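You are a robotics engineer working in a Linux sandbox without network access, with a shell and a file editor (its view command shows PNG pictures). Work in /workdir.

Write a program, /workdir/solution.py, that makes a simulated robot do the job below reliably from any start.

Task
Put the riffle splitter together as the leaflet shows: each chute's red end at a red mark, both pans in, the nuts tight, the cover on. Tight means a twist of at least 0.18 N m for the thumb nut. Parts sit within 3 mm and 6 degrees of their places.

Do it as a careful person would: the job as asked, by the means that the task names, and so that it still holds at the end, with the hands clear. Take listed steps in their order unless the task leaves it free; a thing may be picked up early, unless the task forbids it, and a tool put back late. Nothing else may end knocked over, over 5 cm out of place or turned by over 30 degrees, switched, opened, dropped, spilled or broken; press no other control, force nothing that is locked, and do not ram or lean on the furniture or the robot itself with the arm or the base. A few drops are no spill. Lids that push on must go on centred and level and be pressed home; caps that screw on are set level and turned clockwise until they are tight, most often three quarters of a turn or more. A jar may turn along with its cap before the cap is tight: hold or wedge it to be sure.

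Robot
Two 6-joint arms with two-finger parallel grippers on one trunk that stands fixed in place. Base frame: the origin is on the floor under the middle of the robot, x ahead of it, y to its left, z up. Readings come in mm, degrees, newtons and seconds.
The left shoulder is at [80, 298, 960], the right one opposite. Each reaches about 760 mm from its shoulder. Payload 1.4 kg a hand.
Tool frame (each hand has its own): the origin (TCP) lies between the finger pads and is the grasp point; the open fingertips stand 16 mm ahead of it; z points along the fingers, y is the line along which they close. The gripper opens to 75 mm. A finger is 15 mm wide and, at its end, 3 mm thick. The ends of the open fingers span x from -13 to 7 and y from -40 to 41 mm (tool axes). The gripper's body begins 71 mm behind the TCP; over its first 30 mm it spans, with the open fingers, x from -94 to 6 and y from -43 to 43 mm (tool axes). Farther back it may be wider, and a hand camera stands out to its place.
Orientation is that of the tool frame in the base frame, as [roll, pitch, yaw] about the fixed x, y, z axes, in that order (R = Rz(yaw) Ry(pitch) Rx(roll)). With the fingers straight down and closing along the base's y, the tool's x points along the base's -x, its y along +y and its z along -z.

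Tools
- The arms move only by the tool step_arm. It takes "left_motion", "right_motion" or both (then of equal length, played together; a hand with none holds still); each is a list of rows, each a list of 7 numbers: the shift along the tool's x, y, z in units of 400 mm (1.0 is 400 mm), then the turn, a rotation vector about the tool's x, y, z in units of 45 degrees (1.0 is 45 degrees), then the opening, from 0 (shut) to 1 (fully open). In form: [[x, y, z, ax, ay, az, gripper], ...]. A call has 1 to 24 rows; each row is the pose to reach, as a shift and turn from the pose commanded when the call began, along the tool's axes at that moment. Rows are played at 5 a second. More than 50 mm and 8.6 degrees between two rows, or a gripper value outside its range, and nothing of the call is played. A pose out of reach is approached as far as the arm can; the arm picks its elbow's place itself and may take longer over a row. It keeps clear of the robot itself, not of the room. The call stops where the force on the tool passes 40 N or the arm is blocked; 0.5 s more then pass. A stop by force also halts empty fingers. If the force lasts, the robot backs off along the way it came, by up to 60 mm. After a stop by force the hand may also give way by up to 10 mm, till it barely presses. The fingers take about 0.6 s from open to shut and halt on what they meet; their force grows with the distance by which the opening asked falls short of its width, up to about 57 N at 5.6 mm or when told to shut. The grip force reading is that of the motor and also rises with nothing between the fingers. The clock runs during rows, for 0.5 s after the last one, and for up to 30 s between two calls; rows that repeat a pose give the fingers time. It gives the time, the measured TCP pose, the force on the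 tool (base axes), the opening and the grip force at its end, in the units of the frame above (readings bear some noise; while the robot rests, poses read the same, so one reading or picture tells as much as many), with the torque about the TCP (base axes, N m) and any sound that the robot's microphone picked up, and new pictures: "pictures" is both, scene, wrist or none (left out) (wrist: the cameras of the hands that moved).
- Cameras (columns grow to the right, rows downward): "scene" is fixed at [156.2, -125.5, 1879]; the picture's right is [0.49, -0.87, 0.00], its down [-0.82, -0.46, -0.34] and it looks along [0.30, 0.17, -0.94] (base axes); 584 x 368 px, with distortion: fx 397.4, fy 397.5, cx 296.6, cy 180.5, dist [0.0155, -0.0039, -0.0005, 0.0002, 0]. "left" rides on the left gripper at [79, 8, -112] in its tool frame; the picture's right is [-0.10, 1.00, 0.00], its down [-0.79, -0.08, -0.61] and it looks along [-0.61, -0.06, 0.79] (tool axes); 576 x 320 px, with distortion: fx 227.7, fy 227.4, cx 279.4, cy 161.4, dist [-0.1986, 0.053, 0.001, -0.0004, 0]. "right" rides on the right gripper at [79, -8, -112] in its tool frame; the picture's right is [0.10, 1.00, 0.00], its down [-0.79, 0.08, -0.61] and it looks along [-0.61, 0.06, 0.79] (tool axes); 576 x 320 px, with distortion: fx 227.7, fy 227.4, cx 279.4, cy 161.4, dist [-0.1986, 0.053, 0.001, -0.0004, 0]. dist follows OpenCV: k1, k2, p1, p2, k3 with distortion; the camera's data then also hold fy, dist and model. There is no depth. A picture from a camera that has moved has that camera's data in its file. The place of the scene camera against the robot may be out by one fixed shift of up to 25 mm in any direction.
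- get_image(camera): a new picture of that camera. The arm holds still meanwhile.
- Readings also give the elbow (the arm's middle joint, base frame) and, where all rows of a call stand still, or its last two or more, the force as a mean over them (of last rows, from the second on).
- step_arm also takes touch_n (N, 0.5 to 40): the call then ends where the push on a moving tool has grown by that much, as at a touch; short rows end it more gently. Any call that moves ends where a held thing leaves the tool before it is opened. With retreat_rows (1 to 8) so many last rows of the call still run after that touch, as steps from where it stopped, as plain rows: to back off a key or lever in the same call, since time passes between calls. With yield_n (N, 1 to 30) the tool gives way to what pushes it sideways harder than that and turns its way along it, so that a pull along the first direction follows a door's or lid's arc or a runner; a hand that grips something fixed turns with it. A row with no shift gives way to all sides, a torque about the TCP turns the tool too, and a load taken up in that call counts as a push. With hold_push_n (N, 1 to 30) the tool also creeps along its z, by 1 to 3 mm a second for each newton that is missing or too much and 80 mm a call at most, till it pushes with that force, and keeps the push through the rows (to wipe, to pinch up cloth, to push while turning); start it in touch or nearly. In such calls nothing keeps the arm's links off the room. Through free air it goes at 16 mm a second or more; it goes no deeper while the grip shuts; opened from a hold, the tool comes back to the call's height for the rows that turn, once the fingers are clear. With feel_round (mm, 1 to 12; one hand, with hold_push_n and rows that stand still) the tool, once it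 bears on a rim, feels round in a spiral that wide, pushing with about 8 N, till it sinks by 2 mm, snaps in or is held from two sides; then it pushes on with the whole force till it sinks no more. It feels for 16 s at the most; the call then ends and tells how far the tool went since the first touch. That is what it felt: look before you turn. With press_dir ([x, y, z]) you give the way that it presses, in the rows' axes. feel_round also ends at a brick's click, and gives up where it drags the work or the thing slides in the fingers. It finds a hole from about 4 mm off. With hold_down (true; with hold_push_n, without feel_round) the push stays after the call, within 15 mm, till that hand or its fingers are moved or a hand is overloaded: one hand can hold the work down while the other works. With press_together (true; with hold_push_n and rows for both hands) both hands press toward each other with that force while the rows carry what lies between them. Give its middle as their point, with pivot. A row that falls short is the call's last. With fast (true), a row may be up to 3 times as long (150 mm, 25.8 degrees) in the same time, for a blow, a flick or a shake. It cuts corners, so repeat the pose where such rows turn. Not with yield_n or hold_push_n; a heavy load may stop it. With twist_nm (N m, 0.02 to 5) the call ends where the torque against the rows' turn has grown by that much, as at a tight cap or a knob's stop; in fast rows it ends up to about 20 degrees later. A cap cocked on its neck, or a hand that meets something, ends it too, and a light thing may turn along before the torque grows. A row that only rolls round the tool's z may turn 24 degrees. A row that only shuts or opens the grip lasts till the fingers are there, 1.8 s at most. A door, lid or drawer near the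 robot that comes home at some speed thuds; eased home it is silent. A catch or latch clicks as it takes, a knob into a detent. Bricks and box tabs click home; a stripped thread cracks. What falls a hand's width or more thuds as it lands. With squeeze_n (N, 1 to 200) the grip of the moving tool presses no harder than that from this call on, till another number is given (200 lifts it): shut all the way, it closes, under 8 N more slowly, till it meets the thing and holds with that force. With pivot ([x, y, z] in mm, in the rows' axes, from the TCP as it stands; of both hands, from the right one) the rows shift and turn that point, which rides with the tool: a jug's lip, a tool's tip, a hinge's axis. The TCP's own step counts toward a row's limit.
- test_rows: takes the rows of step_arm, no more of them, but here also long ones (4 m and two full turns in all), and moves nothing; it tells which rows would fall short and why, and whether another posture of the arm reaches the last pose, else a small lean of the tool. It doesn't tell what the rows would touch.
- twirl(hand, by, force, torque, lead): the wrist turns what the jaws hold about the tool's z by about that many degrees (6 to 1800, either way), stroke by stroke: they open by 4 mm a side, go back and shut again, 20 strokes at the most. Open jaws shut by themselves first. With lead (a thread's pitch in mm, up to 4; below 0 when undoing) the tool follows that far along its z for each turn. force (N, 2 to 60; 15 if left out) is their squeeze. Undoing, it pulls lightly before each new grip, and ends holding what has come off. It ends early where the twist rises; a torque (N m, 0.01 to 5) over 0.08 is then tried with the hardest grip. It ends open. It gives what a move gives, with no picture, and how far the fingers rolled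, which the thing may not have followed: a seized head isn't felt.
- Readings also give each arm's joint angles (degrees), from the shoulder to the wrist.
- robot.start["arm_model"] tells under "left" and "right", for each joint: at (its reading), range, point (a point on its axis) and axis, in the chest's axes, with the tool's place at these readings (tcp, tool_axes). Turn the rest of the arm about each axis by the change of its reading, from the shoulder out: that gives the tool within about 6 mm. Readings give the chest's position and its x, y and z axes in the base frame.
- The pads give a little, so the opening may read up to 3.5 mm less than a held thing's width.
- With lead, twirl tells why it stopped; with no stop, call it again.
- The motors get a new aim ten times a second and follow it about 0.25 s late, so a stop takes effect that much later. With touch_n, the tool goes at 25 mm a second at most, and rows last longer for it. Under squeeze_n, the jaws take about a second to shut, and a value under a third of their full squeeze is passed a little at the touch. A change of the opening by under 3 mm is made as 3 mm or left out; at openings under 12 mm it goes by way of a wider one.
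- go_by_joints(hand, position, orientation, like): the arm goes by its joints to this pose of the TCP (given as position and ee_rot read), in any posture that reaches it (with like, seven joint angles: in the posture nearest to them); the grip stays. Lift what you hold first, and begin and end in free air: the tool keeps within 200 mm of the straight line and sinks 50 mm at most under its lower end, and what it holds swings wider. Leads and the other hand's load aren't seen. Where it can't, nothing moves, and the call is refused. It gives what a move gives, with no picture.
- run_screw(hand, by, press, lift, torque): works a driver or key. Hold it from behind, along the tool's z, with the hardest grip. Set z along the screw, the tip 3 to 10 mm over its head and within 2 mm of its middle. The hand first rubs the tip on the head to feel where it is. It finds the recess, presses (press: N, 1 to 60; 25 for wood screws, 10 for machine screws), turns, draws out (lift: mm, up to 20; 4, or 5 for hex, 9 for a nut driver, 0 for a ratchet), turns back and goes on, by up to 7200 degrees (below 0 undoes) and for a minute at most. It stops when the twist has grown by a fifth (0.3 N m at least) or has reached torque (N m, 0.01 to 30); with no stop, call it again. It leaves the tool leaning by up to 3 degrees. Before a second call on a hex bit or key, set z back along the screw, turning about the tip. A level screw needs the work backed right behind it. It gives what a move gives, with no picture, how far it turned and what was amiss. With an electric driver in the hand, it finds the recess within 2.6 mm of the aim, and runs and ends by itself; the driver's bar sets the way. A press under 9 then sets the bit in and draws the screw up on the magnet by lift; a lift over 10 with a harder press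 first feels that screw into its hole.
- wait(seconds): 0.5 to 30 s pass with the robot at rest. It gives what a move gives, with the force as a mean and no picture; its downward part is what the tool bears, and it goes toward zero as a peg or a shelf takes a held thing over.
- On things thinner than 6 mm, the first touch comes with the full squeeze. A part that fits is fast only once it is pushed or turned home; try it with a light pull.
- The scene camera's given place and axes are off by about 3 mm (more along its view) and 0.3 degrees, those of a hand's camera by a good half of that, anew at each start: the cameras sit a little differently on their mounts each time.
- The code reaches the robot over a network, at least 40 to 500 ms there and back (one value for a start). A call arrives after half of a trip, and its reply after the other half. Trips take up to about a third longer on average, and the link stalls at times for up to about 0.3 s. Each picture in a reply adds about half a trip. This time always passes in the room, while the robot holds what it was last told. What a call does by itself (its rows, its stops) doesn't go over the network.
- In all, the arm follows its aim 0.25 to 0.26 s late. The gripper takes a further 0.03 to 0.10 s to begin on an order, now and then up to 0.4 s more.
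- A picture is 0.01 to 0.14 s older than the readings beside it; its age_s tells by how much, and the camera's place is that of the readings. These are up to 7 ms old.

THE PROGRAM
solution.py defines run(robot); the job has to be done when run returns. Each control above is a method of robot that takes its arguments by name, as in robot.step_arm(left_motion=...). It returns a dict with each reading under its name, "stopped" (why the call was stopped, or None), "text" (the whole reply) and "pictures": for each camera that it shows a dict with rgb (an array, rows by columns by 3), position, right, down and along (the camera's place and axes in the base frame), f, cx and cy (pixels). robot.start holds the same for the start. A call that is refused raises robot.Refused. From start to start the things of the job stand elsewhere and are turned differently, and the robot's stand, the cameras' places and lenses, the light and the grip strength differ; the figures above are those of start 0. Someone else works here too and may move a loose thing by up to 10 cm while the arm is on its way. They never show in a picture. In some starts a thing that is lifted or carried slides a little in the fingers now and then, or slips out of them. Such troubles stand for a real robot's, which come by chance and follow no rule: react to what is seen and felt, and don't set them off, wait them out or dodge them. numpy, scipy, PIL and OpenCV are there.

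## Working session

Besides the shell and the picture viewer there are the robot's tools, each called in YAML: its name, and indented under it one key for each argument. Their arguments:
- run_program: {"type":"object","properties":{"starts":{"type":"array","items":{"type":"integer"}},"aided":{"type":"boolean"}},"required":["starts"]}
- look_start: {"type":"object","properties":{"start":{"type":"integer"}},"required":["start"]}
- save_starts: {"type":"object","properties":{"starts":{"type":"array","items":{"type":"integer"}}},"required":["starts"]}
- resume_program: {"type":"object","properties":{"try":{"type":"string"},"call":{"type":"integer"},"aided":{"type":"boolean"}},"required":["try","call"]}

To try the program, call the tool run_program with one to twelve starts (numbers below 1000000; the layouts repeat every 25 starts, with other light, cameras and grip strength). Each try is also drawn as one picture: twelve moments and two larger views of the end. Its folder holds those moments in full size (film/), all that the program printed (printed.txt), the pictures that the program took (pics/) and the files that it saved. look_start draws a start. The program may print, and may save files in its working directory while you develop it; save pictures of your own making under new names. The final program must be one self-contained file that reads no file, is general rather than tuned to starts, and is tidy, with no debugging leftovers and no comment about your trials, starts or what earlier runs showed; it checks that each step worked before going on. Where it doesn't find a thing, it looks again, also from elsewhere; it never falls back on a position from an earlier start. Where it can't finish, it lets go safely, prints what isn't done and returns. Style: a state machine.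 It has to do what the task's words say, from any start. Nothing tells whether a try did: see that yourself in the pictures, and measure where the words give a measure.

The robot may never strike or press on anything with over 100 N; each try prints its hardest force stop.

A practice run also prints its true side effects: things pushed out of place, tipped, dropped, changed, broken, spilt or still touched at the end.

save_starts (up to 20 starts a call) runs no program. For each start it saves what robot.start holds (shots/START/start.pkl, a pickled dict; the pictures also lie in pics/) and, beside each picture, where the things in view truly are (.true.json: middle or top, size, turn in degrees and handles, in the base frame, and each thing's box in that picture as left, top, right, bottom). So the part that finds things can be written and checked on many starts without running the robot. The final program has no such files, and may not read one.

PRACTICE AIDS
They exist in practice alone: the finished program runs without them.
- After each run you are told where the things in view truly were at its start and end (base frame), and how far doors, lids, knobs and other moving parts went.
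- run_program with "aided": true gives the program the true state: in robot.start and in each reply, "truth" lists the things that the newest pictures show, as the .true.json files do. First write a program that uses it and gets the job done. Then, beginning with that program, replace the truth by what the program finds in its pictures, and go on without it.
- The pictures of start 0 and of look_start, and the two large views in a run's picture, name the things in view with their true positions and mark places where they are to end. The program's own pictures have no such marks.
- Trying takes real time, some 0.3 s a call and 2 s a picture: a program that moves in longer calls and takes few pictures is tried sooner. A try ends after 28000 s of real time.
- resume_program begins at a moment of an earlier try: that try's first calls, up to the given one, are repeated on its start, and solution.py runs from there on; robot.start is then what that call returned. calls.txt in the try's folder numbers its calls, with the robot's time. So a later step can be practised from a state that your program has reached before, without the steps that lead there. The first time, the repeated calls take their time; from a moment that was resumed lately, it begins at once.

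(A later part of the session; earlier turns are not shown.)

```bash
cd /workdir && cat src/f_find.py src/g_grips.py src/j_eyes.py
```

```text
# ---------------------------------------------------------------- finding things
# Pictures are laid onto a grid on the bench top. A part shows there by the outline of its top.

CELL, CORNER, CELLS = 2.0, np.array([100.0, -850.0]), (425, 850)
GROUND = np.c_[np.indices(CELLS).reshape(2, -1).T * CELL + CORNER, np.zeros(np.prod(CELLS))]
ON_BENCH = spread(2.5, 2.5, .1, .1, .1, 3)
GREY_SHARE = dict(chute=0.33, nut=0.68, pan=0.88, hopper=0.85, cover=0.92)     # of a part's pixels, at the least
RED_SHARE = 0.42

# A way to rest: the part's pose under the middle of its top, that top's outline and height, the materials
# that may show at the point anchor of the top, and the turns to try. Points in a plane are complex numbers.
Rest = namedtuple('Rest', 'pose outline height materials anchor yaws')


def oblong(x, y):
    """Points on a rectangle, and the doubled angles of their normals."""
    t, u = (np.linspace(-0.85, 0.85, int(np.clip(size / 4, 2, 8))) for size in (x, y))
    return np.r_[t * x + 1j * y, t * x - 1j * y, 1j * u * y + x, 1j * u * y - x], np.repeat([-1, 1], [2 * len(t), 2 * len(u)])


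def circle(radius):
    ring = np.exp(2j * np.pi * np.arange(16) / 16)
    return radius * ring, ring ** 2


def lying(kind, turned, step=5):
    """The rest of a box-like part that has been turned over."""
    corners = apply(turned, [SHAPES[kind].low, SHAPES[kind].high])
    x, y, z = np.abs(corners[1] - corners[0]) / 2
    return Rest(shift(*(z * EZ - corners.mean(0))) @ turned, oblong(x, y), 2 * z, (STEEL, BLACK), 0, np.arange(0, 360, step))


HALF_TURN = np.arange(-90, 90, 2.5)
UPRIGHT = dict(chute=Rest(np.eye(4), oblong(25.5, 6.5), 50, (RED,), 22, np.arange(0, 360, 5)),
               pan=Rest(np.eye(4), oblong(29, 86.4), 42, (STEEL, BLACK), 0, HALF_TURN),
               hopper=Rest(np.eye(4), oblong(45, 93), 46, (STEEL, BLACK), 45, np.arange(0, 360, 2.5)),
               cover=Rest(np.eye(4), oblong(47, 95), 9.5, (STEEL, BLACK), 0, HALF_TURN),
               nut=Rest(np.eye(4), circle(13), 14, (BLACK,), 0, [0]))
TOPPLED = dict(chute=[lying('chute', turned) for turned in (rx(90), rx(-90), ry(90), ry(-90))],
               pan=[lying('pan', turned, 2.5) for turned in (ry(90), rx(180))], hopper=[], cover=[], nut=[])


class Overview:
    """A picture as seen from straight above: the material in each cell, and the direction of its edges."""

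    def __init__(self, view, camera):
        self.eye = camera[:3, 3]
        seen = apply(inv(camera), GROUND)
        far = np.linalg.norm(seen, axis=1)
        pixels = view.project(seen).clip(-9, 1e4).reshape(*CELLS, 2)
        steep = (seen[:, 2] > 0.5 * far) & (self.eye[2] > 0.42 * far)
        self.materials = view.material_at(pixels) * (steep.reshape(CELLS) & view.open_at(pixels))
        colours = np.log(view.sample(cv2.GaussianBlur(view.rgb, (0, 0), 0.6), pixels) + 8)
        slope = sum(way * cv2.Sobel(colours, -1, *order, scale=1 / 8) for way, order in ((1, (0, 1)), (1j, (1, 0))))
        field = np.mean(slope * slope, axis=2) * (self.materials != NOTHING)
        field /= np.abs(field) + 0.03 ** 2
        self.field = cv2.GaussianBlur(field.real, (0, 0), 0.7) + 1j * cv2.GaussianBlur(field.imag, (0, 0), 0.7)

    def outlines(self, rest, cells, level):
        """Poses of a part that has its anchor in one of these cells, best outline first, each with its score."""
        scale = self.eye[2] / (self.eye[2] - rest.height - level)
        points, normals = rest.outline
        scores = []
        for spin in np.exp(1j * np.radians(rest.yaws)):
            offsets = (points - rest.anchor) * spin * scale / CELL
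            offsets = (offsets.real.round() * CELLS[1] + offsets.imag.round()).astype(int)
            found = self.field.take(cells[:, None] + offsets, mode='clip') * np.conj(normals * spin ** 2).astype(np.complex64)
            scores.append((found.real - 0.5 * np.abs(found.imag)).clip(-0.1).mean(1))
        scores, places = np.array(scores), self.eye[:2] + (GROUND[cells, :2] - self.eye[:2]) / scale
        while scores.size and scores.max() > (0.3 if len(rest.yaws) > 1 else 0.42):
            i, j = np.unravel_index(scores.argmax(), scores.shape)
            yield scores[i, j], flat(*places[j], level, rest.yaws[i]) @ shift(-rest.anchor) @ rest.pose
            scores[np.ix_(np.abs(wrap(np.array(rest.yaws) - rest.yaws[i])) < 12, np.linalg.norm(places - places[j], axis=1) < 12)] = 0


def largest_patch(mask, closing):
    """Centre, half sizes and turn of the rectangle round the largest patch of cells; the turn is within 45 degrees."""
    mask = cv2.morphologyEx(mask.astype(np.uint8), cv2.MORPH_OPEN, np.ones((3, 3)))
    count, labels, stats, _ = cv2.connectedComponentsWithStats(cv2.morphologyEx(mask, cv2.MORPH_CLOSE, np.ones((closing, closing))))
    if count < 2:
        return None
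    points = GROUND[labels.ravel() == 1 + stats[1:, cv2.CC_STAT_AREA].argmax(), :2]
    centre, size, angle = cv2.minAreaRect(points.astype(np.float32))
    yaw = wrap(angle, 90)
    return flat(*centre, 0, yaw), np.array(size if abs(wrap(angle - yaw, 180)) < 45 else size[::-1]) / 2


class Bench:
    """The bench top as far as it has been seen; walls are taken to stand behind it and at its right end."""

    def __init__(self):
        self.seen, self.bare = np.zeros(CELLS), np.zeros(CELLS)
        self.pose, self.half = np.eye(4), np.zeros(2)

    def add(self, overview):
        self.seen += overview.materials != NOTHING
        self.bare += overview.materials == BENCH
        self.pose, self.half = largest_patch(self.bare > 0.4 * self.seen, 9) or (self.pose, self.half)

    def inside(self, points):
        """How far each point lies from the nearest edge."""
        return (self.half - np.abs(apply(inv(self.pose), points)[..., :2])).min(-1)

    def walls(self):
        s, (x, y) = Shape(5000), self.half
        s.box((x, x + 200), (-y - 200, y + 900), (0, 900), NOTHING, False)
        s.box((-x - 900, x), (-y - 200, -y), (0, 900), NOTHING, False)
        return s, self.pose

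    def leaflet(self, frame):
        """The leaflet, whose foot hides the bench behind the frame."""
        bare = ((self.bare > 0) * 2.0 - 1) * (self.seen > 0)
        ys = np.linspace(-205, 205, 42)
        points = np.vstack([corners_of((-3, -9), ys, (0,)), corners_of((3, 9, 60), ys, (0,)), corners_of((0, 6), (-216, -222, 216, 222), (0,)),
                            corners_of((3, 9), (-204, -198, 198, 204), (0,))])
        signs = np.repeat([1, -1, 2, -2], [84, 126, 8, 8])
        places = apply(frame, corners_of(np.arange(100, 260, 2), np.arange(-150, 150, 4), (0,)))
        best = []
        for yaw in yaw_of(self.pose) + np.arange(-12, 12.1, 1.5):
            cells = (((places[:, None] + apply(rz(yaw), points))[..., :2] - CORNER) / CELL).round().astype(int)
            scores = bare.take(cells @ (CELLS[1], 1), mode='clip') @ signs
            best.append((scores.max(), *places[scores.argmax()], yaw))
        return SHAPES['leaflet'], flat(*max(best)[1:])


def backing(part, view, camera):
    """For each colour of a part that is in view, its support as a multiple of what is convincing."""
    return {colour: share / (RED_SHARE if colour == RED else GREY_SHARE[part.kind])
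            for colour, share in part.support(view, camera).items()}


def convincing(part, view, camera, least):
    shares = backing(part, view, camera)
    return bool(shares) and min(shares.values()) > least and (RED in shares or part.kind != 'chute')


def guesses(belief, bench, camera, overview, rest, level):
    """Scored poses for a part that rests in this way on something level, where nothing known accounts for the picture."""
    lattice = np.zeros(CELLS, bool)
    step = len(rest.materials)
    lattice[::step, ::step] = True
    fitting = np.isin(overview.materials, rest.materials)
    hidden = (overview.materials == NOTHING) & (cv2.dilate(fitting.astype(np.uint8), np.ones((31, 31))) > 0)
    cells = np.flatnonzero(lattice & (fitting | hidden & (np.abs(rest.outline[0]).max() > 60)))
    scale = 1 - (rest.height + level) / overview.eye[2]
    cells = cells[bench.inside(overview.eye + (GROUND[cells] - overview.eye) * scale) > -10]
    expected = belief.cast(camera, unit(apply(inv(camera), GROUND[cells])), belief.parts)[1]
    return overview.outlines(rest, cells[~np.isin(expected, rest.materials)], level)


def detect(belief, bench, view, limb, overview, kind, rests, level=0.0):
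    """Adds the parts of a kind that the picture shows and that are not yet known; returns them."""
    camera, added = limb.camera()[0], []
    options = [(*guess, rest) for rest in rests
               for guess in islice(guesses(belief, bench, camera, overview, rest, level), 6 * COUNTS[kind] + 4)]
    for score, pose, rest in sorted(options, key=lambda option: -option[0]):
        others = belief.walls[1:] + [(part.shape, part.where()) for part in belief.parts]
        if sum(part.kind == kind for part in belief.parts) == COUNTS[kind]:
            break
        if (clearance([(SHAPES[kind], shift(z=1) @ pose)], others, 0) < -3
                or not convincing(Part(belief, kind, pose, None), view, camera, 0.6)):
            continue
        saved = belief.save()
        part = belief.add(kind, pose, about(inv(rest.pose), ON_BENCH))
        belief.observe(view, limb, [part])
        note('try', kind, round(score, 2), pose[:2, 3].round(), part.shown, round(part.match, 2), np.array(list(part.support(view, limb.camera()[0]).values())))  # DEV
        if part.shown >= 10 and part.match > 0.4 and score + part.match > 0.9 and convincing(part, view, limb.camera()[0], 1):
            added.append(part)
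        else:
            belief.restore(saved)
    return added
# ---------------------------------------------------------------- ways to hold each part
# A grip is the tool's pose on the part, the width between the pads, the opening to come with, a cost,
# and whether it will do for fitting the part or only for moving it about the bench.

Grip = namedtuple('Grip', 'pose width opening cost fitting')
FINGERTIP = 16.0


def hold(tip, yaw, lean, roll=0.0):
    """Tool pose with the middle of the fingertips at tip; a lean points the fingers away from the camera."""
    return shift(*tip) @ rz(yaw) @ rx(roll) @ ry(-lean) @ DOWN @ shift(z=-FINGERTIP)


def both_ways(grips):
    return grips + [grip._replace(pose=rz(180) @ grip.pose) for grip in grips]


def chute_grips():
    leans = (-55, -45, -30, -15, 0, 10, 20, 30, 38, 45, 55)
    faces = [Grip(hold((x, 0, 36 + abs(lean) / 8), 0, lean), 14.5, opening, abs(lean - 10) / 30 + abs(x) / 15 + (opening < 30) / 2, True)
             for lean in leans for x in (0, -12) for opening in (34, 26)]
    ends = [Grip(hold((0, 0, 36 + abs(lean) / 8), 90, lean), 52, 68, 1 + abs(lean) / 30, False) for lean in leans]
    return both_ways(faces + ends)


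def pan_grips():
    leans = (0, 8, 15, 22, 30, 38, 45, 52)
    ends = [Grip(hold((x, y, 24), 0, lean), 2, 22, lean / 60 + abs(x) / 30, True)
            for lean in leans for x in (-12, 0, 12, 20) for y in (86.2, -86.2)]
    sides = [Grip(hold((x, y, 24), 90, lean, np.sign(x) * 3.4), 2, 22, 0.5 + lean / 60 + abs(y) / 100, False)
             for lean in leans for x in (27.7, -27.7) for y in (-60, -30, 0, 30, 60)]
    return both_ways(ends + sides)


def hopper_grips():
    return both_ways([Grip(hold((x, y, 24), 0, lean), 2, 22, abs(lean - 10) / 40 + abs(x) / 30, True)
                      for lean in (0, 10, 18, 26, 34) for x in (0, -12) for y in (93.1, -93.1)])


def round_hold(low, yaw, lean):
    """Tool pose on an upright knob, with the fingertips down to the height low."""
    return rz(yaw) @ hold((lean / 10, 0, low + lean / 8), 0, lean)


def round_grips(low, width, step):
    return [Grip(round_hold(low, yaw, lean), width, width + 18, abs(lean - 10) / 40, True)
            for lean in (0, 10, 20, 28, 35, 41, 46, 50) for yaw in range(0, 360, step)]


GRIPS = dict(chute=chute_grips(), pan=pan_grips(), hopper=hopper_grips(), nut=round_grips(4, 26, 15),
             cover=round_grips(18, 25, 15))


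# ---------------------------------------------------------------- looking about

SAME = np.eye(4)
RESTING = spread(.5, .5, .05, .05, .05, .5)
FRAME_VIEWS = (((-126, 90, 175), -15, 8), ((-82, 114, 150), -45, 16), ((-118, -10, 130), 0, 16))     # aim, yaw, lean
SIDE_VIEWS = (((-130, 240), 0, 0), ((170, 330), 0, 24), ((-60, 390), 15, 0), ((30, 420), 30, 8), ((90, 220), -30, 16),
              ((-130, 400), 0, 0), ((-120, 60), -30, 0), ((200, 430), 15, 32), ((100, 60), -30, 24))


def slab(height):
    s = Shape(5000)
    s.box((0, 1200), (-1000, 1000), (-1, height), NOTHING, False)
    return s, SAME


class Eyes:
    """Keeps the belief in step with what the cameras show."""

    def __init__(self, robot):
        self.robot, self.belief, self.bench = robot, Belief(BENCH_HEIGHT), Bench()
        self.arms = [Arm(robot, self.belief, side) for side in ('left', 'right')]
        self.frame, self.label_votes = None, 0.0

    def parts(self, kind):
        return [part for part in self.belief.parts if part.kind == kind]

    def missing(self):
        return [kind for kind, count in COUNTS.items() if len(self.parts(kind)) < count]

    def use(self, arm):
        """Clears the way for this arm."""
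        for other in self.arms:
            if other is not arm:
                other.park()

    def wary(self, unknown):
        """While things are unknown the hands keep well above the bench."""
        self.belief.unknown = [slab(60)] * unknown

    def chart(self, arm, view):
        self.bench.add(Overview(view, arm.camera()[0]))
        self.belief.walls = [self.bench.walls(), self.bench.leaflet(self.frame.pose)]

    def look(self, arm):
        view = arm.view()
        found = self.belief.observe(view, arm, self.belief.parts)
        snap(self.belief, view, arm, found, sys._getframe(1).f_code.co_name)  # DEV
        return view

    def look_at(self, arm, point, yaw, lean, distance):
        arm.travel(arm.viewpoint(point, yaw, lean, distance), 0, look=True)
        return self.look(arm)

    def review(self, arm, view, toppled=False):
        """Looks for the missing parts in a picture, and anew for those that it does not bear out."""
        camera, doubtful = arm.camera()[0], {}
        for part in [part for part in self.belief.parts if part.holder is None and part.kind in COUNTS]:
            shares = np.minimum(list(backing(part, view, camera).values()), 1)
            near = np.linalg.norm(part.pose[:3, 3] - camera[:3, 3]) < 400
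            if len(shares) and (near or shares.max() < 0.5) and (shares.min() < 1 or part.match < 0.3 < part.shown / 60):
                doubtful[part] = shares.mean()
        self.belief.parts = [part for part in self.belief.parts if part not in doubtful]
        overview = Overview(view, camera) if self.missing() else None
        for rests in ({kind: [rest] for kind, rest in UPRIGHT.items()}, TOPPLED)[:1 + toppled]:
            for kind in self.missing():
                for part in detect(self.belief, self.bench, view, arm, overview, kind, rests[kind]):
                    note('found', kind, part.pose[:3, 3].round(), round(yaw_of(part.pose)), round(tilt_of(part.pose)))  # DEV
                    self.belief.loosen(part.index, RESTING)
        for part, share in doubtful.items():
            note('doubt', part.kind, part.pose[:2, 3], part.shown, part.match, share)  # DEV
            twin = next((new for new in self.parts(part.kind) if np.abs(gap(part.pose, new.where())).max() < 5), None)
            others = [(other.shape, other.where()) for other in self.belief.parts]
            if twin:
                self.belief.parts[self.belief.parts.index(twin)] = part
                part.pose, part.index, part.match = twin.pose, twin.index, twin.match
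            elif share > 0.55 and part.kind in self.missing() and clearance([(part.shape, shift(z=3) @ part.pose)], others, 0) > -3:
                self.belief.parts.append(part)
            else:  # DEV
                note('GONE')  # DEV

    def spot_frame(self):
        """Finds the frame's blue plate roughly, from above or else from a hand."""
        for camera in ('scene', 'scene', 'left', 'right'):
            picture = self.robot.get_image(camera=camera)['pictures'][camera]
            arm = next((arm for arm in self.arms if arm.side == camera), None)
            view = View(picture, arm.mount(), arm.width) if arm else View(picture)
            patch = largest_patch(Overview(view, shift(z=-self.belief.height - PLATE_TOP) @ camera_pose(picture)).materials == BLUE, 7)
            if patch and np.all(np.abs(patch[1] - (100, 150)) < (30, 45)):
                return self.belief.add('frame', patch[0], spread(20, 20, .05, .05, .05, 3))
            self.use(None)
        raise Trouble('the frame is not to be seen')

    def fix_frame(self, arm):
        """Looks at the frame from three sides, which also tells the arm's hidden errors."""
        self.use(arm)
        for aim, yaw, lean in FRAME_VIEWS:
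            arm.travel(arm.viewpoint(self.frame.pose[:3, 3] + np.multiply(aim, (1, arm.sign, 1)), yaw * arm.sign, lean, 40), 0, look=True)
            view, saved = arm.view(), self.belief.save()
            self.belief.align(view, arm, self.frame)
            found = self.belief.observe(view, arm, self.belief.parts, 8)
            snap(self.belief, view, arm, found, 'fix')  # DEV
            if self.frame.match < 0.5:
                self.belief.restore(saved)
                continue
            if arm is self.arms[1]:
                self.chart(arm, view)
            label = view.project(apply(inv(arm.camera()[0]) @ self.frame.pose, corners_of((-80, -72, -64), (104, 112, 120), (PLATE_TOP,))))
            self.label_votes += np.float32([0, -1, 1, 0, 0, 0])[view.material_at(label[None])].sum()
            arm.fixed = True
        if not arm.fixed:
            raise Trouble('the %s camera does not make out the frame' % arm.side)

    def sweep(self, arm, views, least=0, toppled=False):
        """Looks over an arm's side of the bench, at least from so many places, until nothing is missing."""
        for count, (aim, yaw, lean) in enumerate(views):
            if count >= least and not self.missing():
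                break
            self.use(arm)
            view = self.look_at(arm, self.frame.pose[:3, 3] + (aim[0], aim[1] * arm.sign, 0), yaw * arm.sign, lean, 150)
            if least:
                self.chart(arm, view)
            self.review(arm, view, toppled)

    def survey(self):
        self.wary(True)
        for arm in self.arms:
            if not arm.fixed and arm.width > 70:
                self.belief.observe(arm.view(), arm, [Fingers(arm, arm.width)])
        self.frame = self.frame or self.spot_frame()
        for arm in self.arms:
            self.fix_frame(arm)
        for arm in self.arms[::-1]:
            self.sweep(arm, SIDE_VIEWS[:3], 3)
        self.wary(False)
```

```bash
cd /workdir && cat src/h_arm.py src/i_plan.py
```

```text
# ---------------------------------------------------------------- moving an arm
# Friction keeps each joint behind its command by about PLAY, so commands lead the wanted angles by that much.

PLAY = np.array([.3, 1.2, .78, .6, .62, .56])
PLAY_PER_MM = np.array([0, .0035, .002, .002, 0, 0])        # it grows as the arm stretches
ROUGH = np.array([.1, .22, .32, .28, .13, .14])             # and varies by this much from move to move
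JOINT_SETS = [np.array(chosen, bool) for chosen in product((0, 1), repeat=6)][1:]
DETOURS = ((30, 0, 0), (55, 0, 0), (100, 0, 0), (45, 25, 0), (70, 45, 0), (130, 70, 0), (20, 70, 0), (190, 130, 0),
           (25, 0, 70), (25, 0, -70), (40, 30, 120), (40, 30, -120))                  # up, back, to the left
FULL_WIDTH = 75.0


class Trouble(Exception):
    """A step did not work out; the scene has to be looked at again."""


def read_pose(reply, side):
    T = shift(*reply[side + '_position'])
    T[:3, :3] = Rotation.from_euler('xyz', reply[side + '_ee_rot'], degrees=True).as_matrix()
    return T


def camera_pose(picture):
    T = shift(*picture['position'])
    T[:3, :3] = Rotation.from_matrix(np.array([picture['right'], picture['down'], picture['along']]).T).as_matrix()
    return T


def blend(A, B, share):
    return nudge(A, gap(A, B) * share)


def eased(count):
    """Shares of a way that starts briskly and ends slowly."""
    t = np.arange(1, count + 1) / count
    return t * (1 + t - t * t) if count > 2 else t


class Friction:
    """Learns by how much each joint trails its command: a sag, and a play against the way it last moved."""

    def __init__(self, sign):
        self.sign, self.mean, self.cov = sign, np.zeros((6, 2)), np.eye(2) * ROUGH[:, None, None] ** 2

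    def lag(self, q, heading):
        points = chain(self.sign, q)[2]
        stretch = np.linalg.norm((points[5] - points[0])[:2]) - 373
        return self.mean[:, 0] + heading * (PLAY + PLAY_PER_MM * max(stretch, -100) + self.mean[:, 1])

    def doubt(self, sag, play=0.0):
        self.cov += spread(sag, play) * ROUGH[:, None, None] ** 2

    def learn(self, q, moved, heading, command):
        far = 0.3 + min(np.linalg.norm(moved) / 60, 0.6)
        self.doubt(far, far)
        miss = command - q - self.lag(q, heading)
        h = np.c_[np.ones(6), heading]
        pull = np.einsum('jab,jb->ja', self.cov, h)
        noise = (ROUGH * (0.25 + np.minimum(np.abs(moved) / 6, 1))) ** 2
        gain = pull * (((moved * heading > 0.03) | (miss * heading > 0)) / (np.sum(pull * h, 1) + noise))[:, None]
        self.mean += gain * miss[:, None]
        self.mean[:, 1] = np.clip(self.mean[:, 1], -0.5 * PLAY, PLAY)
        self.cov -= gain[:, :, None] * pull[:, None, :]


class Arm(Limb):
    def __init__(self, robot, belief, side):
        self.robot, self.side = robot, side
        mount = inv(read_pose(robot.start, side)) @ camera_pose(robot.start['pictures'][side])
        super().__init__(belief, 1 if side == 'left' else -1, mount)
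        self.heading, self.friction, self.chance = np.zeros(6), Friction(self.sign), np.random.default_rng(0)
        self.take(robot.start)
        self.command, self.opening = self.q.copy(), self.width
        self.parked, self.fixed, self.grip = False, False, None

    # -- talking to the robot

    def take(self, reply):
        q = joints_for(self.sign, read_pose(reply, self.side))
        listed = np.array(reply[self.side + '_joint angles'], float)[[0, 1, 3, 4, 5, 6]]
        self.read(q if np.abs(q - listed).max() < 1 else listed, self.heading)
        self.width, self.reply = reply[self.side + '_width'], reply
        self.picture = (reply.get('pictures') or {}).get(self.side)

    def view(self):
        picture = self.picture or self.robot.get_image(camera=self.side)['pictures'][self.side]
        self.picture = None
        return View(picture, self.mount(), self.width)

    def send(self, commands, openings=None, look=False, **options):
        """Plays joint commands, one a row; returns False if the arm was stopped on the way."""
        openings = np.broadcast_to(self.opening if openings is None else openings, len(commands))
        rows, last = [], self.command
        for command, opening in zip(np.clip(commands, LIMITS[:, 0] + 1, LIMITS[:, 1] - 1), openings):
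            step = gap(chain(self.sign, last)[0], chain(self.sign, command)[0])
            count = int(max(np.linalg.norm(step[:3]) / 44, np.linalg.norm(step[3:]) / 7.6)) + 1
            rows += [(q, opening) for q in np.linspace(last, command, count + 1)[1:]]
            last = command
        while rows:
            batch, rows = rows[:24], rows[24:]
            back, motion = inv(chain(self.sign, self.command)[0]), []
            for q, opening in batch:
                T = back @ chain(self.sign, q)[0]
                motion.append(np.r_[T[:3, 3] / 400, rotvec(T) / 45, np.clip(opening / FULL_WIDTH, 0, 1)].tolist())
            if look and not rows:
                options['pictures'] = 'wrist'
            reply = self.robot.step_arm(**{self.side + '_motion': motion}, **options)
            self.command, self.opening = batch[-1][0], float(batch[-1][1])
            self.take(reply)
            if reply['stopped'] or any('out of reach' in key for key in reply):
                self.command = self.q.copy()
                self.friction.doubt(3)
                return False
        return True

    def follow(self, path, free=True, **options):
        """Leads the joints through the readings of path; free says that nothing is touched at its end."""
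        at, command, commands, first = self.q, self.command, [], np.zeros(6)
        for q in path:
            moving = np.abs(q - at) > 0.03
            self.heading = np.where(moving, np.sign(q - at), self.heading)
            first = np.where((first == 0) & moving, self.heading, first) if len(commands) < 3 else first
            command, at = np.where(moving, q + self.friction.lag(q, self.heading), command), np.where(moving, q, at)
            commands.append(command)
        before, taut = self.q, self.q + self.friction.lag(self.q, 0.8 * first)
        taut = np.where(first * (taut - self.command) > 0, taut, self.command)
        arrived = self.send([taut] + commands + commands[-1:], **options)
        if arrived and free:
            self.friction.learn(self.q, self.q - before, self.heading, self.command)
        return arrived

    def fingers(self, opening, **options):
        self.send([self.command], opening, **options)

    # -- what the hand may meet

    def load(self):
        return next((part for part in self.belief.parts if part.holder is self), None)

    def pieces(self, pose, width):
        load = self.load()
        return hand_pieces(self.sign, pose, width) + ([(load.shape, pose @ load.pose)] if load else [])

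    def obstacles(self, *without):
        others = [piece for arm in self.belief.limbs if arm is not self for piece in arm.pieces(arm.where(), arm.width)]
        parts = [(part.shape, part.where()) for part in self.belief.parts if part not in without and not isinstance(part.holder, Limb)]
        return others + parts + self.belief.walls + self.belief.unknown

    def room(self, poses):
        return joint_room(self.joints(poses))

    # -- long ways

    def leg(self, a, b, pace):
        """Readings from a to b, about pace mm apart."""
        way = gap(self.where(a), self.where(b))
        count = int(max(np.linalg.norm(way[:3]), 5 * np.linalg.norm(way[3:]), 4 * np.abs(b - a).max()) / pace) + 1
        return [a + (b - a) * share for share in eased(count)]

    def waypoints(self, goal):
        """Readings to choose a way from, and for each the end (0 or 1) that it is a short step from."""
        nodes, ends = [self.q, goal], [-1, -1]
        for end in (0, 1):
            pose = self.where(nodes[end])
            home = unit([*(np.array([60, 300 * self.sign]) - pose[:2, 3]), 0])
            for up, back, aside in DETOURS:
                nodes.append(self.joints(shift(*(home * back + up * EZ + aside * EY)) @ pose))
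                ends.append(end)
        for share, rise in self.chance.uniform((0, 20), (1, 200), (70, 2)):
            between = self.where(self.q + (goal - self.q) * share)
            nodes.append(self.joints(nudge(between, self.chance.normal((-rise / 2, 0, rise, 0, 0, 0), (50, 40, 0, 5, 10, 12)))))
            ends.append(-1)
        keep = [i for i, q in enumerate(nodes) if i < 2 or joint_room(q) > 1.5]
        return np.array([nodes[i] for i in keep]), np.array(ends)[keep]

    def route(self, goal, width):
        """Readings along the shortest way to goal that keeps clear of everything."""
        obstacles, width = self.obstacles(), max(width, self.width)

        def room(q, enough):
            return clearance(self.pieces(self.where(q), width), obstacles, enough)

        def clear(a, b, margin):
            steps = self.leg(a, b, 16)[:-1]
            return all(room(q, margin) >= margin for q in steps[2::4] + steps[::4] + steps[1::2])

        for wanted in (22, 14, 14, 8, 8):
            nodes, ends = self.waypoints(goal)
            rooms = np.array([room(q, wanted) for q in nodes])
            margins = np.full((len(nodes), len(nodes)), float(wanted))
            for end in (0, 1):
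                margins[end, ends == end] = margins[ends == end, end] = min(rooms[end], 14) - 3
            if np.abs(goal - self.q).max() < 8:
                margins[0, 1] = min(*rooms[:2], 14) - 3
            costs = np.linalg.norm((nodes[:, None] - nodes) * (7, 6, 5, 4, 3, 3), axis=2) + 40
            costs[np.minimum.outer(rooms, rooms) < margins] = 0
            known = set()
            for _ in range(120):
                onward = dijkstra(costs.T, indices=1, return_predecessors=True)[1]
                if onward[0] < 0:
                    break
                legs = [(0, onward[0])]
                while legs[-1][1] != 1:
                    legs.append((legs[-1][1], onward[legs[-1][1]]))
                for i, j in set(legs) - known:
                    if not clear(nodes[i], nodes[j], margins[i, j]):
                        costs[i, j] = 0
                        break
                    known.add((i, j))
                else:
                    return [q for i, j in legs for q in self.leg(nodes[i], nodes[j], 36)]
        raise Trouble('no free way for the %s arm' % self.side)

    def viewpoint(self, point, yaw, lean, distance):
        """The free pose that points the fingers at point most nearly in this way."""
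        obstacles = self.obstacles()
        options = product(range(-90, 91, 15), range(0, 56, 8), (1, 1.3, 1.7, 2.2))
        for y, l, k in sorted(options, key=lambda o: abs(o[0] - yaw) / 30 + abs(o[1] - lean) / 15 + 2 * o[2]):
            pose = hold(point, y, l) @ shift(z=-k * distance)
            if self.room(pose) > 4 and clearance(self.pieces(pose, self.width), obstacles, 28) >= 28:
                return pose
        raise Trouble('no place for the %s camera' % self.side)

    def travel(self, pose, opening=None, look=False):
        if self.room(pose) < 0:
            raise Trouble("out of the %s arm's reach" % self.side)
        path = self.route(self.joints(pose), opening or 0)
        self.parked = False
        if not self.follow(path, openings=opening, look=look):
            raise Trouble('the %s arm was stopped' % self.side)

    def park(self):
        if not self.parked:
            self.travel(hold((250, 420 * self.sign, 250), 0, 0))
            self.parked = True

    # -- short ways

    def glide(self, goal, pace=6, **options):
        """Goes straight to goal, about pace mm a row, or as far as the arm reaches."""
        here = self.where()
        way = gap(here, goal)
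        count = int(max(np.linalg.norm(way[:3]), np.linalg.norm(way[3:]) * 4) / pace) + 1
        path = list(takewhile(lambda q: joint_room(q) > 0, (self.joints(blend(here, goal, s)) for s in eased(count))))
        return bool(path) and self.follow(path, **options)

    def rise(self, height, **options):
        """Goes straight up, drawing back only as far as the reach demands."""
        here = self.where()
        home = unit([*(np.array([60, 300 * self.sign]) - here[:2, 3]), 0])
        goals = [shift(*(home * back + height * EZ)) @ here for back in (0, 3, 6, 10, 15, 25)]
        return self.glide(next((goal for goal in goals if self.room(goal) > 1), goals[0]), 8, **options)


class Guide:
    """Steers a pose that rides on the tool, or on the part in it, to goals that are given on another part."""

    def __init__(self, arm, carrier, point, base, tolerance):
        self.arm, self.carrier, self.point, self.base, self.tolerance = arm, carrier, point, base, np.array(tolerance)

    def where(self):
        return inv(self.base.where()) @ self.carrier.where() @ self.point

    def tool(self, goal):
        return self.base.where() @ goal @ inv(self.carrier.where() @ self.point) @ self.arm.where()

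    def miss(self, goal):
        """The way to goal, along the goal's axes."""
        return gap(inv(goal) @ self.where(), np.eye(4))

    def steer(self, goal, **options):
        """One short step to goal, made with those joints that promise to end nearest to it."""
        arm = self.arm
        _, axes, points = chain(arm.sign, arm.q + arm.hidden())
        local = inv(self.base.where() @ goal) @ shift(z=-arm.belief.height)
        rates = twists(axes @ local[:3, :3].T, apply(local, points) - (inv(goal) @ self.where())[:3, 3]) / self.tolerance[:, None]
        wanted, best = self.miss(goal) / self.tolerance, (np.inf, None)
        for chosen in JOINT_SETS:
            step, part = np.zeros(6), rates[:, chosen]
            step[chosen] = np.linalg.solve(part.T @ part + 0.02 * np.eye(chosen.sum()), part.T @ wanted)
            scatter = ROUGH * np.where(step * arm.heading > 0, 0.3, 0.7) * chosen
            cost = np.sum((wanted - rates @ step) ** 2) + np.sum((rates * scatter) ** 2)
            if cost < best[0] and joint_room(arm.q + step) > 0:
                best = cost, step
        if best[1] is None or not arm.follow(arm.leg(arm.q, arm.q + best[1], 2.5), **options):
            raise Trouble('the %s arm could not go on' % arm.side)

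    def settle(self, goal, slack, tries=5):
        """Steers until each part of the miss is within slack."""
        for _ in range(tries):
            if np.all(np.abs(self.miss(goal)) < slack):
                break
            self.steer(goal)

    def trace(self, goals, **options):
        """Passes through goals, one a row."""
        path = [self.arm.joints(self.tool(goal)) for goal in goals]
        return self.arm.follow([q for q in path if joint_room(q) > 0], **options)


# ---------------------------------------------------------------- choosing the next move
# A seat is a place on the frame; poses are the ways in which a part may lie in it. A move takes a part
# with one arm and grip to a goal: one of a seat's poses, or (with no seat) a place on the bench from
# which it can be taken anew. A pan may be set down short of its seat by along, and is then pushed home.

Seat = namedtuple('Seat', 'name kind poses')
Move = namedtuple('Move', 'cost part arm grip seat goal along')
Push = namedtuple('Push', 'cost arm tip place')      # the fingertips' leading edge on the tool, and its goal on the frame
HOVER = 36.0
PAN_SHORT = 78.0


def leaflet_steps(far_first):
    """The seats in the leaflet's order; those of one step may be filled in any order."""
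    chutes = [[Seat('chute %d' % (i + 1), 'chute', [flat(0, SLOT_PITCH * (4.5 - i), SLOT_FLOOR, 180 * (i % 2))])
               for i in range(first, 10, 2)] for first in ((0, 1) if far_first else (1, 0))]
    pans = [Seat(name, 'pan', [flat(k * BAY_X, 0, PLATE_TOP, yaw) for yaw in (0, 180)]) for name, k in (('far pan', 1), ('near pan', -1))]
    nuts = [Seat(name, 'nut', [flat(0, k * STUD_Y, NUT_LOOSE, yaw) for yaw in range(0, 360, 15)])
            for name, k in (('left nut', 1), ('right nut', -1))]
    hopper, cover = (Seat(kind, kind, [flat(0, 0, z, yaw) for yaw in (0, 180)]) for kind, z in (('hopper', SHELF_TOP), ('cover', COVER_SEAT)))
    return [pans[:1], pans[1:], *chutes, [hopper], nuts[:1], nuts[1:], [cover]]


def grip_end(goal, grip):
    """1 if the hand is at the left end of a part that lies at goal on the frame, else -1."""
    return 1 if (goal @ grip.pose)[1, 3] > goal[1, 3] else -1


def pan_slope(along):
    """The slope of a pan with its front in the bay and its bottom on the bay's end rim."""
    return np.degrees((RIM_TOP - PLATE_TOP) / (PAN_END + 89 - along)) if along > 2 else 0.0


def way_in(kind, goal, end, along):
    """Poses on the frame that a part passes on its way to goal; it is let go in the last one."""
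    if kind == 'chute':
        return [shift(3, goal[1, 3], 126) @ ry(-10) @ shift(0, -goal[1, 3], -SLOT_FLOOR + 5) @ goal, shift(z=14) @ goal]
    if kind == 'pan':
        front = goal[:3, 3] - end * PAN_END * EY
        return [shift(*front) @ shift(x * np.sign(goal[0, 3]), end * y, z) @ rx(end * slope) @ shift(*-front) @ goal
                for x, y, z, slope in ((10, max(along, 9), 30, 8), (0, max(along, 9), 0, 8), (0, along, 0, pan_slope(along)))]
    return [shift(z=HOVER) @ goal, goal]


def strain(room, least):
    """The cost of leaving the joints this little room; infinite below least."""
    return np.where(room < least, np.inf, np.clip(9 - room, 0, None) ** 2 / 18)


class Planner:
    """Finds the cheapest move that brings a loose part to, or nearer to, one of some seats."""

    def __init__(self, arms, frame, bench, failures):
        self.arms, self.frame, self.bench, self.failures = arms, frame, bench, failures
        self.belief, self.known = frame.belief, {}

    def squeeze(self, arm, tool, opening, part, fingers=True):
        """The cost of how near the hand comes to things other than part; infinite if too near."""
        key = (arm, (tool * 100).round().astype(int).tobytes(), opening, part)
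            others = self.belief.walls + [(other.shape, other.where()) for other in self.belief.parts if other is not part]
            pieces = hand_pieces(arm.sign, tool, opening)
            body = clearance(pieces[2:], others, 16)
            tips = clearance(pieces[:2], others, 7) if fingers and body > 4 else 7
            self.known[key] = np.inf if body < 4 or tips < 1.5 else (16 - body) ** 2 / 50 + (7 - tips) ** 2 / 15

    def reach_costs(self, arm, poses, grips):
        """Costs, as far as the joints go, of each grip on a part at each of these poses."""
        tools = poses[:, None] @ np.array([grip.pose for grip in grips])
        room = np.minimum(arm.room(tools), arm.room(shift(z=HOVER) @ tools) + 1)
        return strain(room, 2) + [grip.cost for grip in grips]

    def room_cost(self, arm, part, pose, grip):
        return sum(self.squeeze(arm, shift(z=z) @ pose @ grip.pose, grip.opening, part) / share for z, share in ((0, 1), (HOVER, 3)))

    def takes(self, part):
        """Ways (cost, arm, index of the grip) in which the joints could take a part, cheapest first."""
        if part.holder in self.arms:
            return [(0.0, part.holder, i) for i, grip in enumerate(GRIPS[part.kind]) if grip is part.holder.grip]
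        costs = [(cost + self.failures[part, arm, i] + 0.3 * self.failures[part], arm, i) for arm in self.arms
                 for i, cost in enumerate(self.reach_costs(arm, part.where()[None], GRIPS[part.kind])[0]) if cost < np.inf]
        return sorted(costs, key=lambda way: way[0])

    def take_cost(self, arm, part, grip):
        return 0.0 if part.holder is arm else self.room_cost(arm, part, part.where(), grip)

    def fits(self, seats):
        """Moves without a part, by arm and index of the grip, in which the joints could fill these seats."""
        kind, found = seats[0].kind, defaultdict(list)
        for seat, along in product(seats, (0.0, PAN_SHORT) if kind == 'pan' else (0.0,)):
            for goal, arm, end in product(seat.poses, self.arms, (1, -1)):
                chosen = [(i, grip) for i, grip in enumerate(GRIPS[kind]) if grip.fitting and grip_end(goal, grip) == end]
                if not chosen or (along and not self.pushes(goal, end, along)):
                    continue
                poses = self.frame.where() @ np.array(way_in(kind, goal, end, along))
                costs = strain(arm.room(poses[:, None] @ np.array([grip.pose for _, grip in chosen])).min(0), 3)
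                for (i, grip), cost in zip(chosen, costs + along / 50 + 0.3 * self.failures[seat.name]):
                    if cost < np.inf:
                        found[arm, i].append(Move(cost, None, arm, grip, seat, goal, along))
        return {key: sorted(moves, key=lambda move: move.cost) for key, moves in found.items()}

    def fit_cost(self, move, part):
        kind = move.seat.kind
        poses = way_in(kind, move.goal, grip_end(move.goal, move.grip), move.along)[1:]
        return max(self.squeeze(move.arm, self.frame.where() @ pose @ move.grip.pose, move.grip.width + 14,
                                part if part.holder else None, kind != 'chute') for pose in poses)

    def pushes(self, goal, end, along):
        """The best way to push a pan home, by the outside of its rear wall or the inside of its front wall, or None."""
        key = (goal[0, 3], end, round(along, -1))
            walls = ([(end * PAN_END, roll, 33) for roll in (30, 40, 50, 60)]
                     + [(end * (5 - PAN_END), roll, 38) for roll in (-10, 0, 10)])
            ways = []
            for arm, yaw, lean, (y, roll, z), x in product(self.arms, range(-30, 31, 10), range(0, 33, 8), walls, (0, 9)):
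                tool = hold((0, 0, 0), end * yaw, lean, -end * roll)
                tips = apply(tool, corners_of((-8, 6.5), (-6, 6), (FINGERTIP,)))
                lead = tips[end * tips[:, 1] < (end * tips[:, 1]).min() + 1].mean(0)
                place = shift(goal[0, 3] + x * np.sign(goal[0, 3]), y, z)
                poses = np.array([self.frame.where() @ place @ shift(*(end * back * EY - lead)) @ tool for back in (-6, 20, along + 12)])
                cost = strain(arm.room(poses).min(), 3) + abs(yaw) / 60 + x / 20
                ways += [(Push(cost, arm, inv(tool) @ shift(*lead), place), poses)] * bool(cost < np.inf)
            pan = next((part for part in self.belief.parts if part.seat is None and part.holder is self.frame), None)
            ways = [way._replace(cost=way.cost + max(self.squeeze(way.arm, pose, 6, pan) for pose in poses)) for way, poses in ways]
            self.known[key] = min((way for way in ways if way.cost < np.inf), key=lambda way: way.cost, default=None)

    def direct(self, parts, fits):
        options = sorted(((cost + move.cost, part, move) for part in parts for cost, arm, i in self.takes(part)
                          for move in fits.get((arm, i), ())), key=lambda option: option[0])
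        best = None
        for cost, part, move in options:
            if best and cost > best.cost:
                break
            cost += self.take_cost(move.arm, part, move.grip)
            cost += self.fit_cost(move, part) if cost < np.inf else 0
            if cost < (best.cost if best else np.inf):
                best = move._replace(cost=cost, part=part)
        return best

    def spots(self, part):
        """Upright poses on the bench with free room round them, and their costs."""
        others = self.belief.walls + [(other.shape, other.where()) for other in self.belief.parts if other is not part]
        x, y = self.bench.half
        places = apply(self.bench.pose, corners_of(np.arange(30 - x, x, 28), np.arange(30 - y, y, 35), (0,)))
        near = np.min([shape.distance(apply(inv(pose), places + 4 * EZ)) for shape, pose in others], axis=0)
        places = places[near > part.shape.high[:2].min() + 16]
        yaws = (0,) if part.kind == 'nut' else range(0, 360, 20)
        poses = np.array([flat(*place, yaw) for place in places for yaw in yaws])
        corners = corners_of(*zip(part.shape.low, part.shape.high))
        edge = self.bench.inside(corners @ poses[:, :3, :3].transpose(0, 2, 1) + poses[:, None, :3, 3]).min(1)
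        way = sum(np.linalg.norm(poses[:, :2, 3] - other.where()[:2, 3], axis=1) for other in (part, self.frame))
        keep = edge > 14
        return poses[keep], (way / 400 + np.clip(45 - edge, 0, None) / 20)[keep], others

    def staged(self, part, fits):
        """A move to a place on the bench from which one of fits can take the part; with no fits, to any place."""
        grips = GRIPS[part.kind]
        firsts = [(cost + self.take_cost(arm, part, grips[i]), arm, i) for cost, arm, i in self.takes(part)]
        seconds = [(min((move.cost + self.fit_cost(move, part) for move in moves[:8]), default=np.inf), *key)
                   for key, moves in fits.items()] if fits else firsts
        poses, costs, others = self.spots(part)
        tables = []
        for ways in (firsts, seconds):
            ways = [way for way in ways if way[0] < np.inf]
            if not ways or not len(poses):
                return None
            tables.append((ways, np.hstack([cost + self.reach_costs(arm, poses, grips[i:i + 1]) for cost, arm, i in ways])))
        costs = costs + sum(table.min(1) for _, table in tables)
        best = None
        for n in np.argsort(costs)[:400]:
            if costs[n] >= (best.cost - 0.5 if best else np.inf):
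                break
            room = clearance([(part.shape, shift(z=26) @ poses[n])], [(s, shift(z=26) @ T) for s, T in others], 26)
            if room < 13:
                continue
            chosen = [min(((table[n, k] - table[n].min() + self.room_cost(ways[k][1], part, poses[n], grips[ways[k][2]]), k)
                           for k in np.argsort(table[n])[:8] if table[n, k] < np.inf)) for ways, table in tables]
            cost = costs[n] + (26 - room) / 10 + chosen[0][0] + chosen[1][0]
            if cost < (best.cost if best else np.inf):
                _, arm, i = tables[0][0][chosen[0][1]]
                best = Move(cost, part, arm, grips[i], None, poses[n], 0.0)
        return best

    def choose(self, seats):
        parts = [part for part in self.belief.parts if part.kind == seats[0].kind and part.seat is None]
        fits = self.fits(seats)
        best = self.direct(parts, fits)
        if best and best.cost < 5:
            return best
        parts.sort(key=lambda part: min((way[0] for way in self.takes(part)), default=np.inf))
        for part in parts:
            move = self.staged(part, fits) if fits else None
            if move:
                return best if best and best.cost < move.cost + 1.5 else move
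        return best or next(filter(None, (self.staged(part, None) for part in parts if fits)), None)
```

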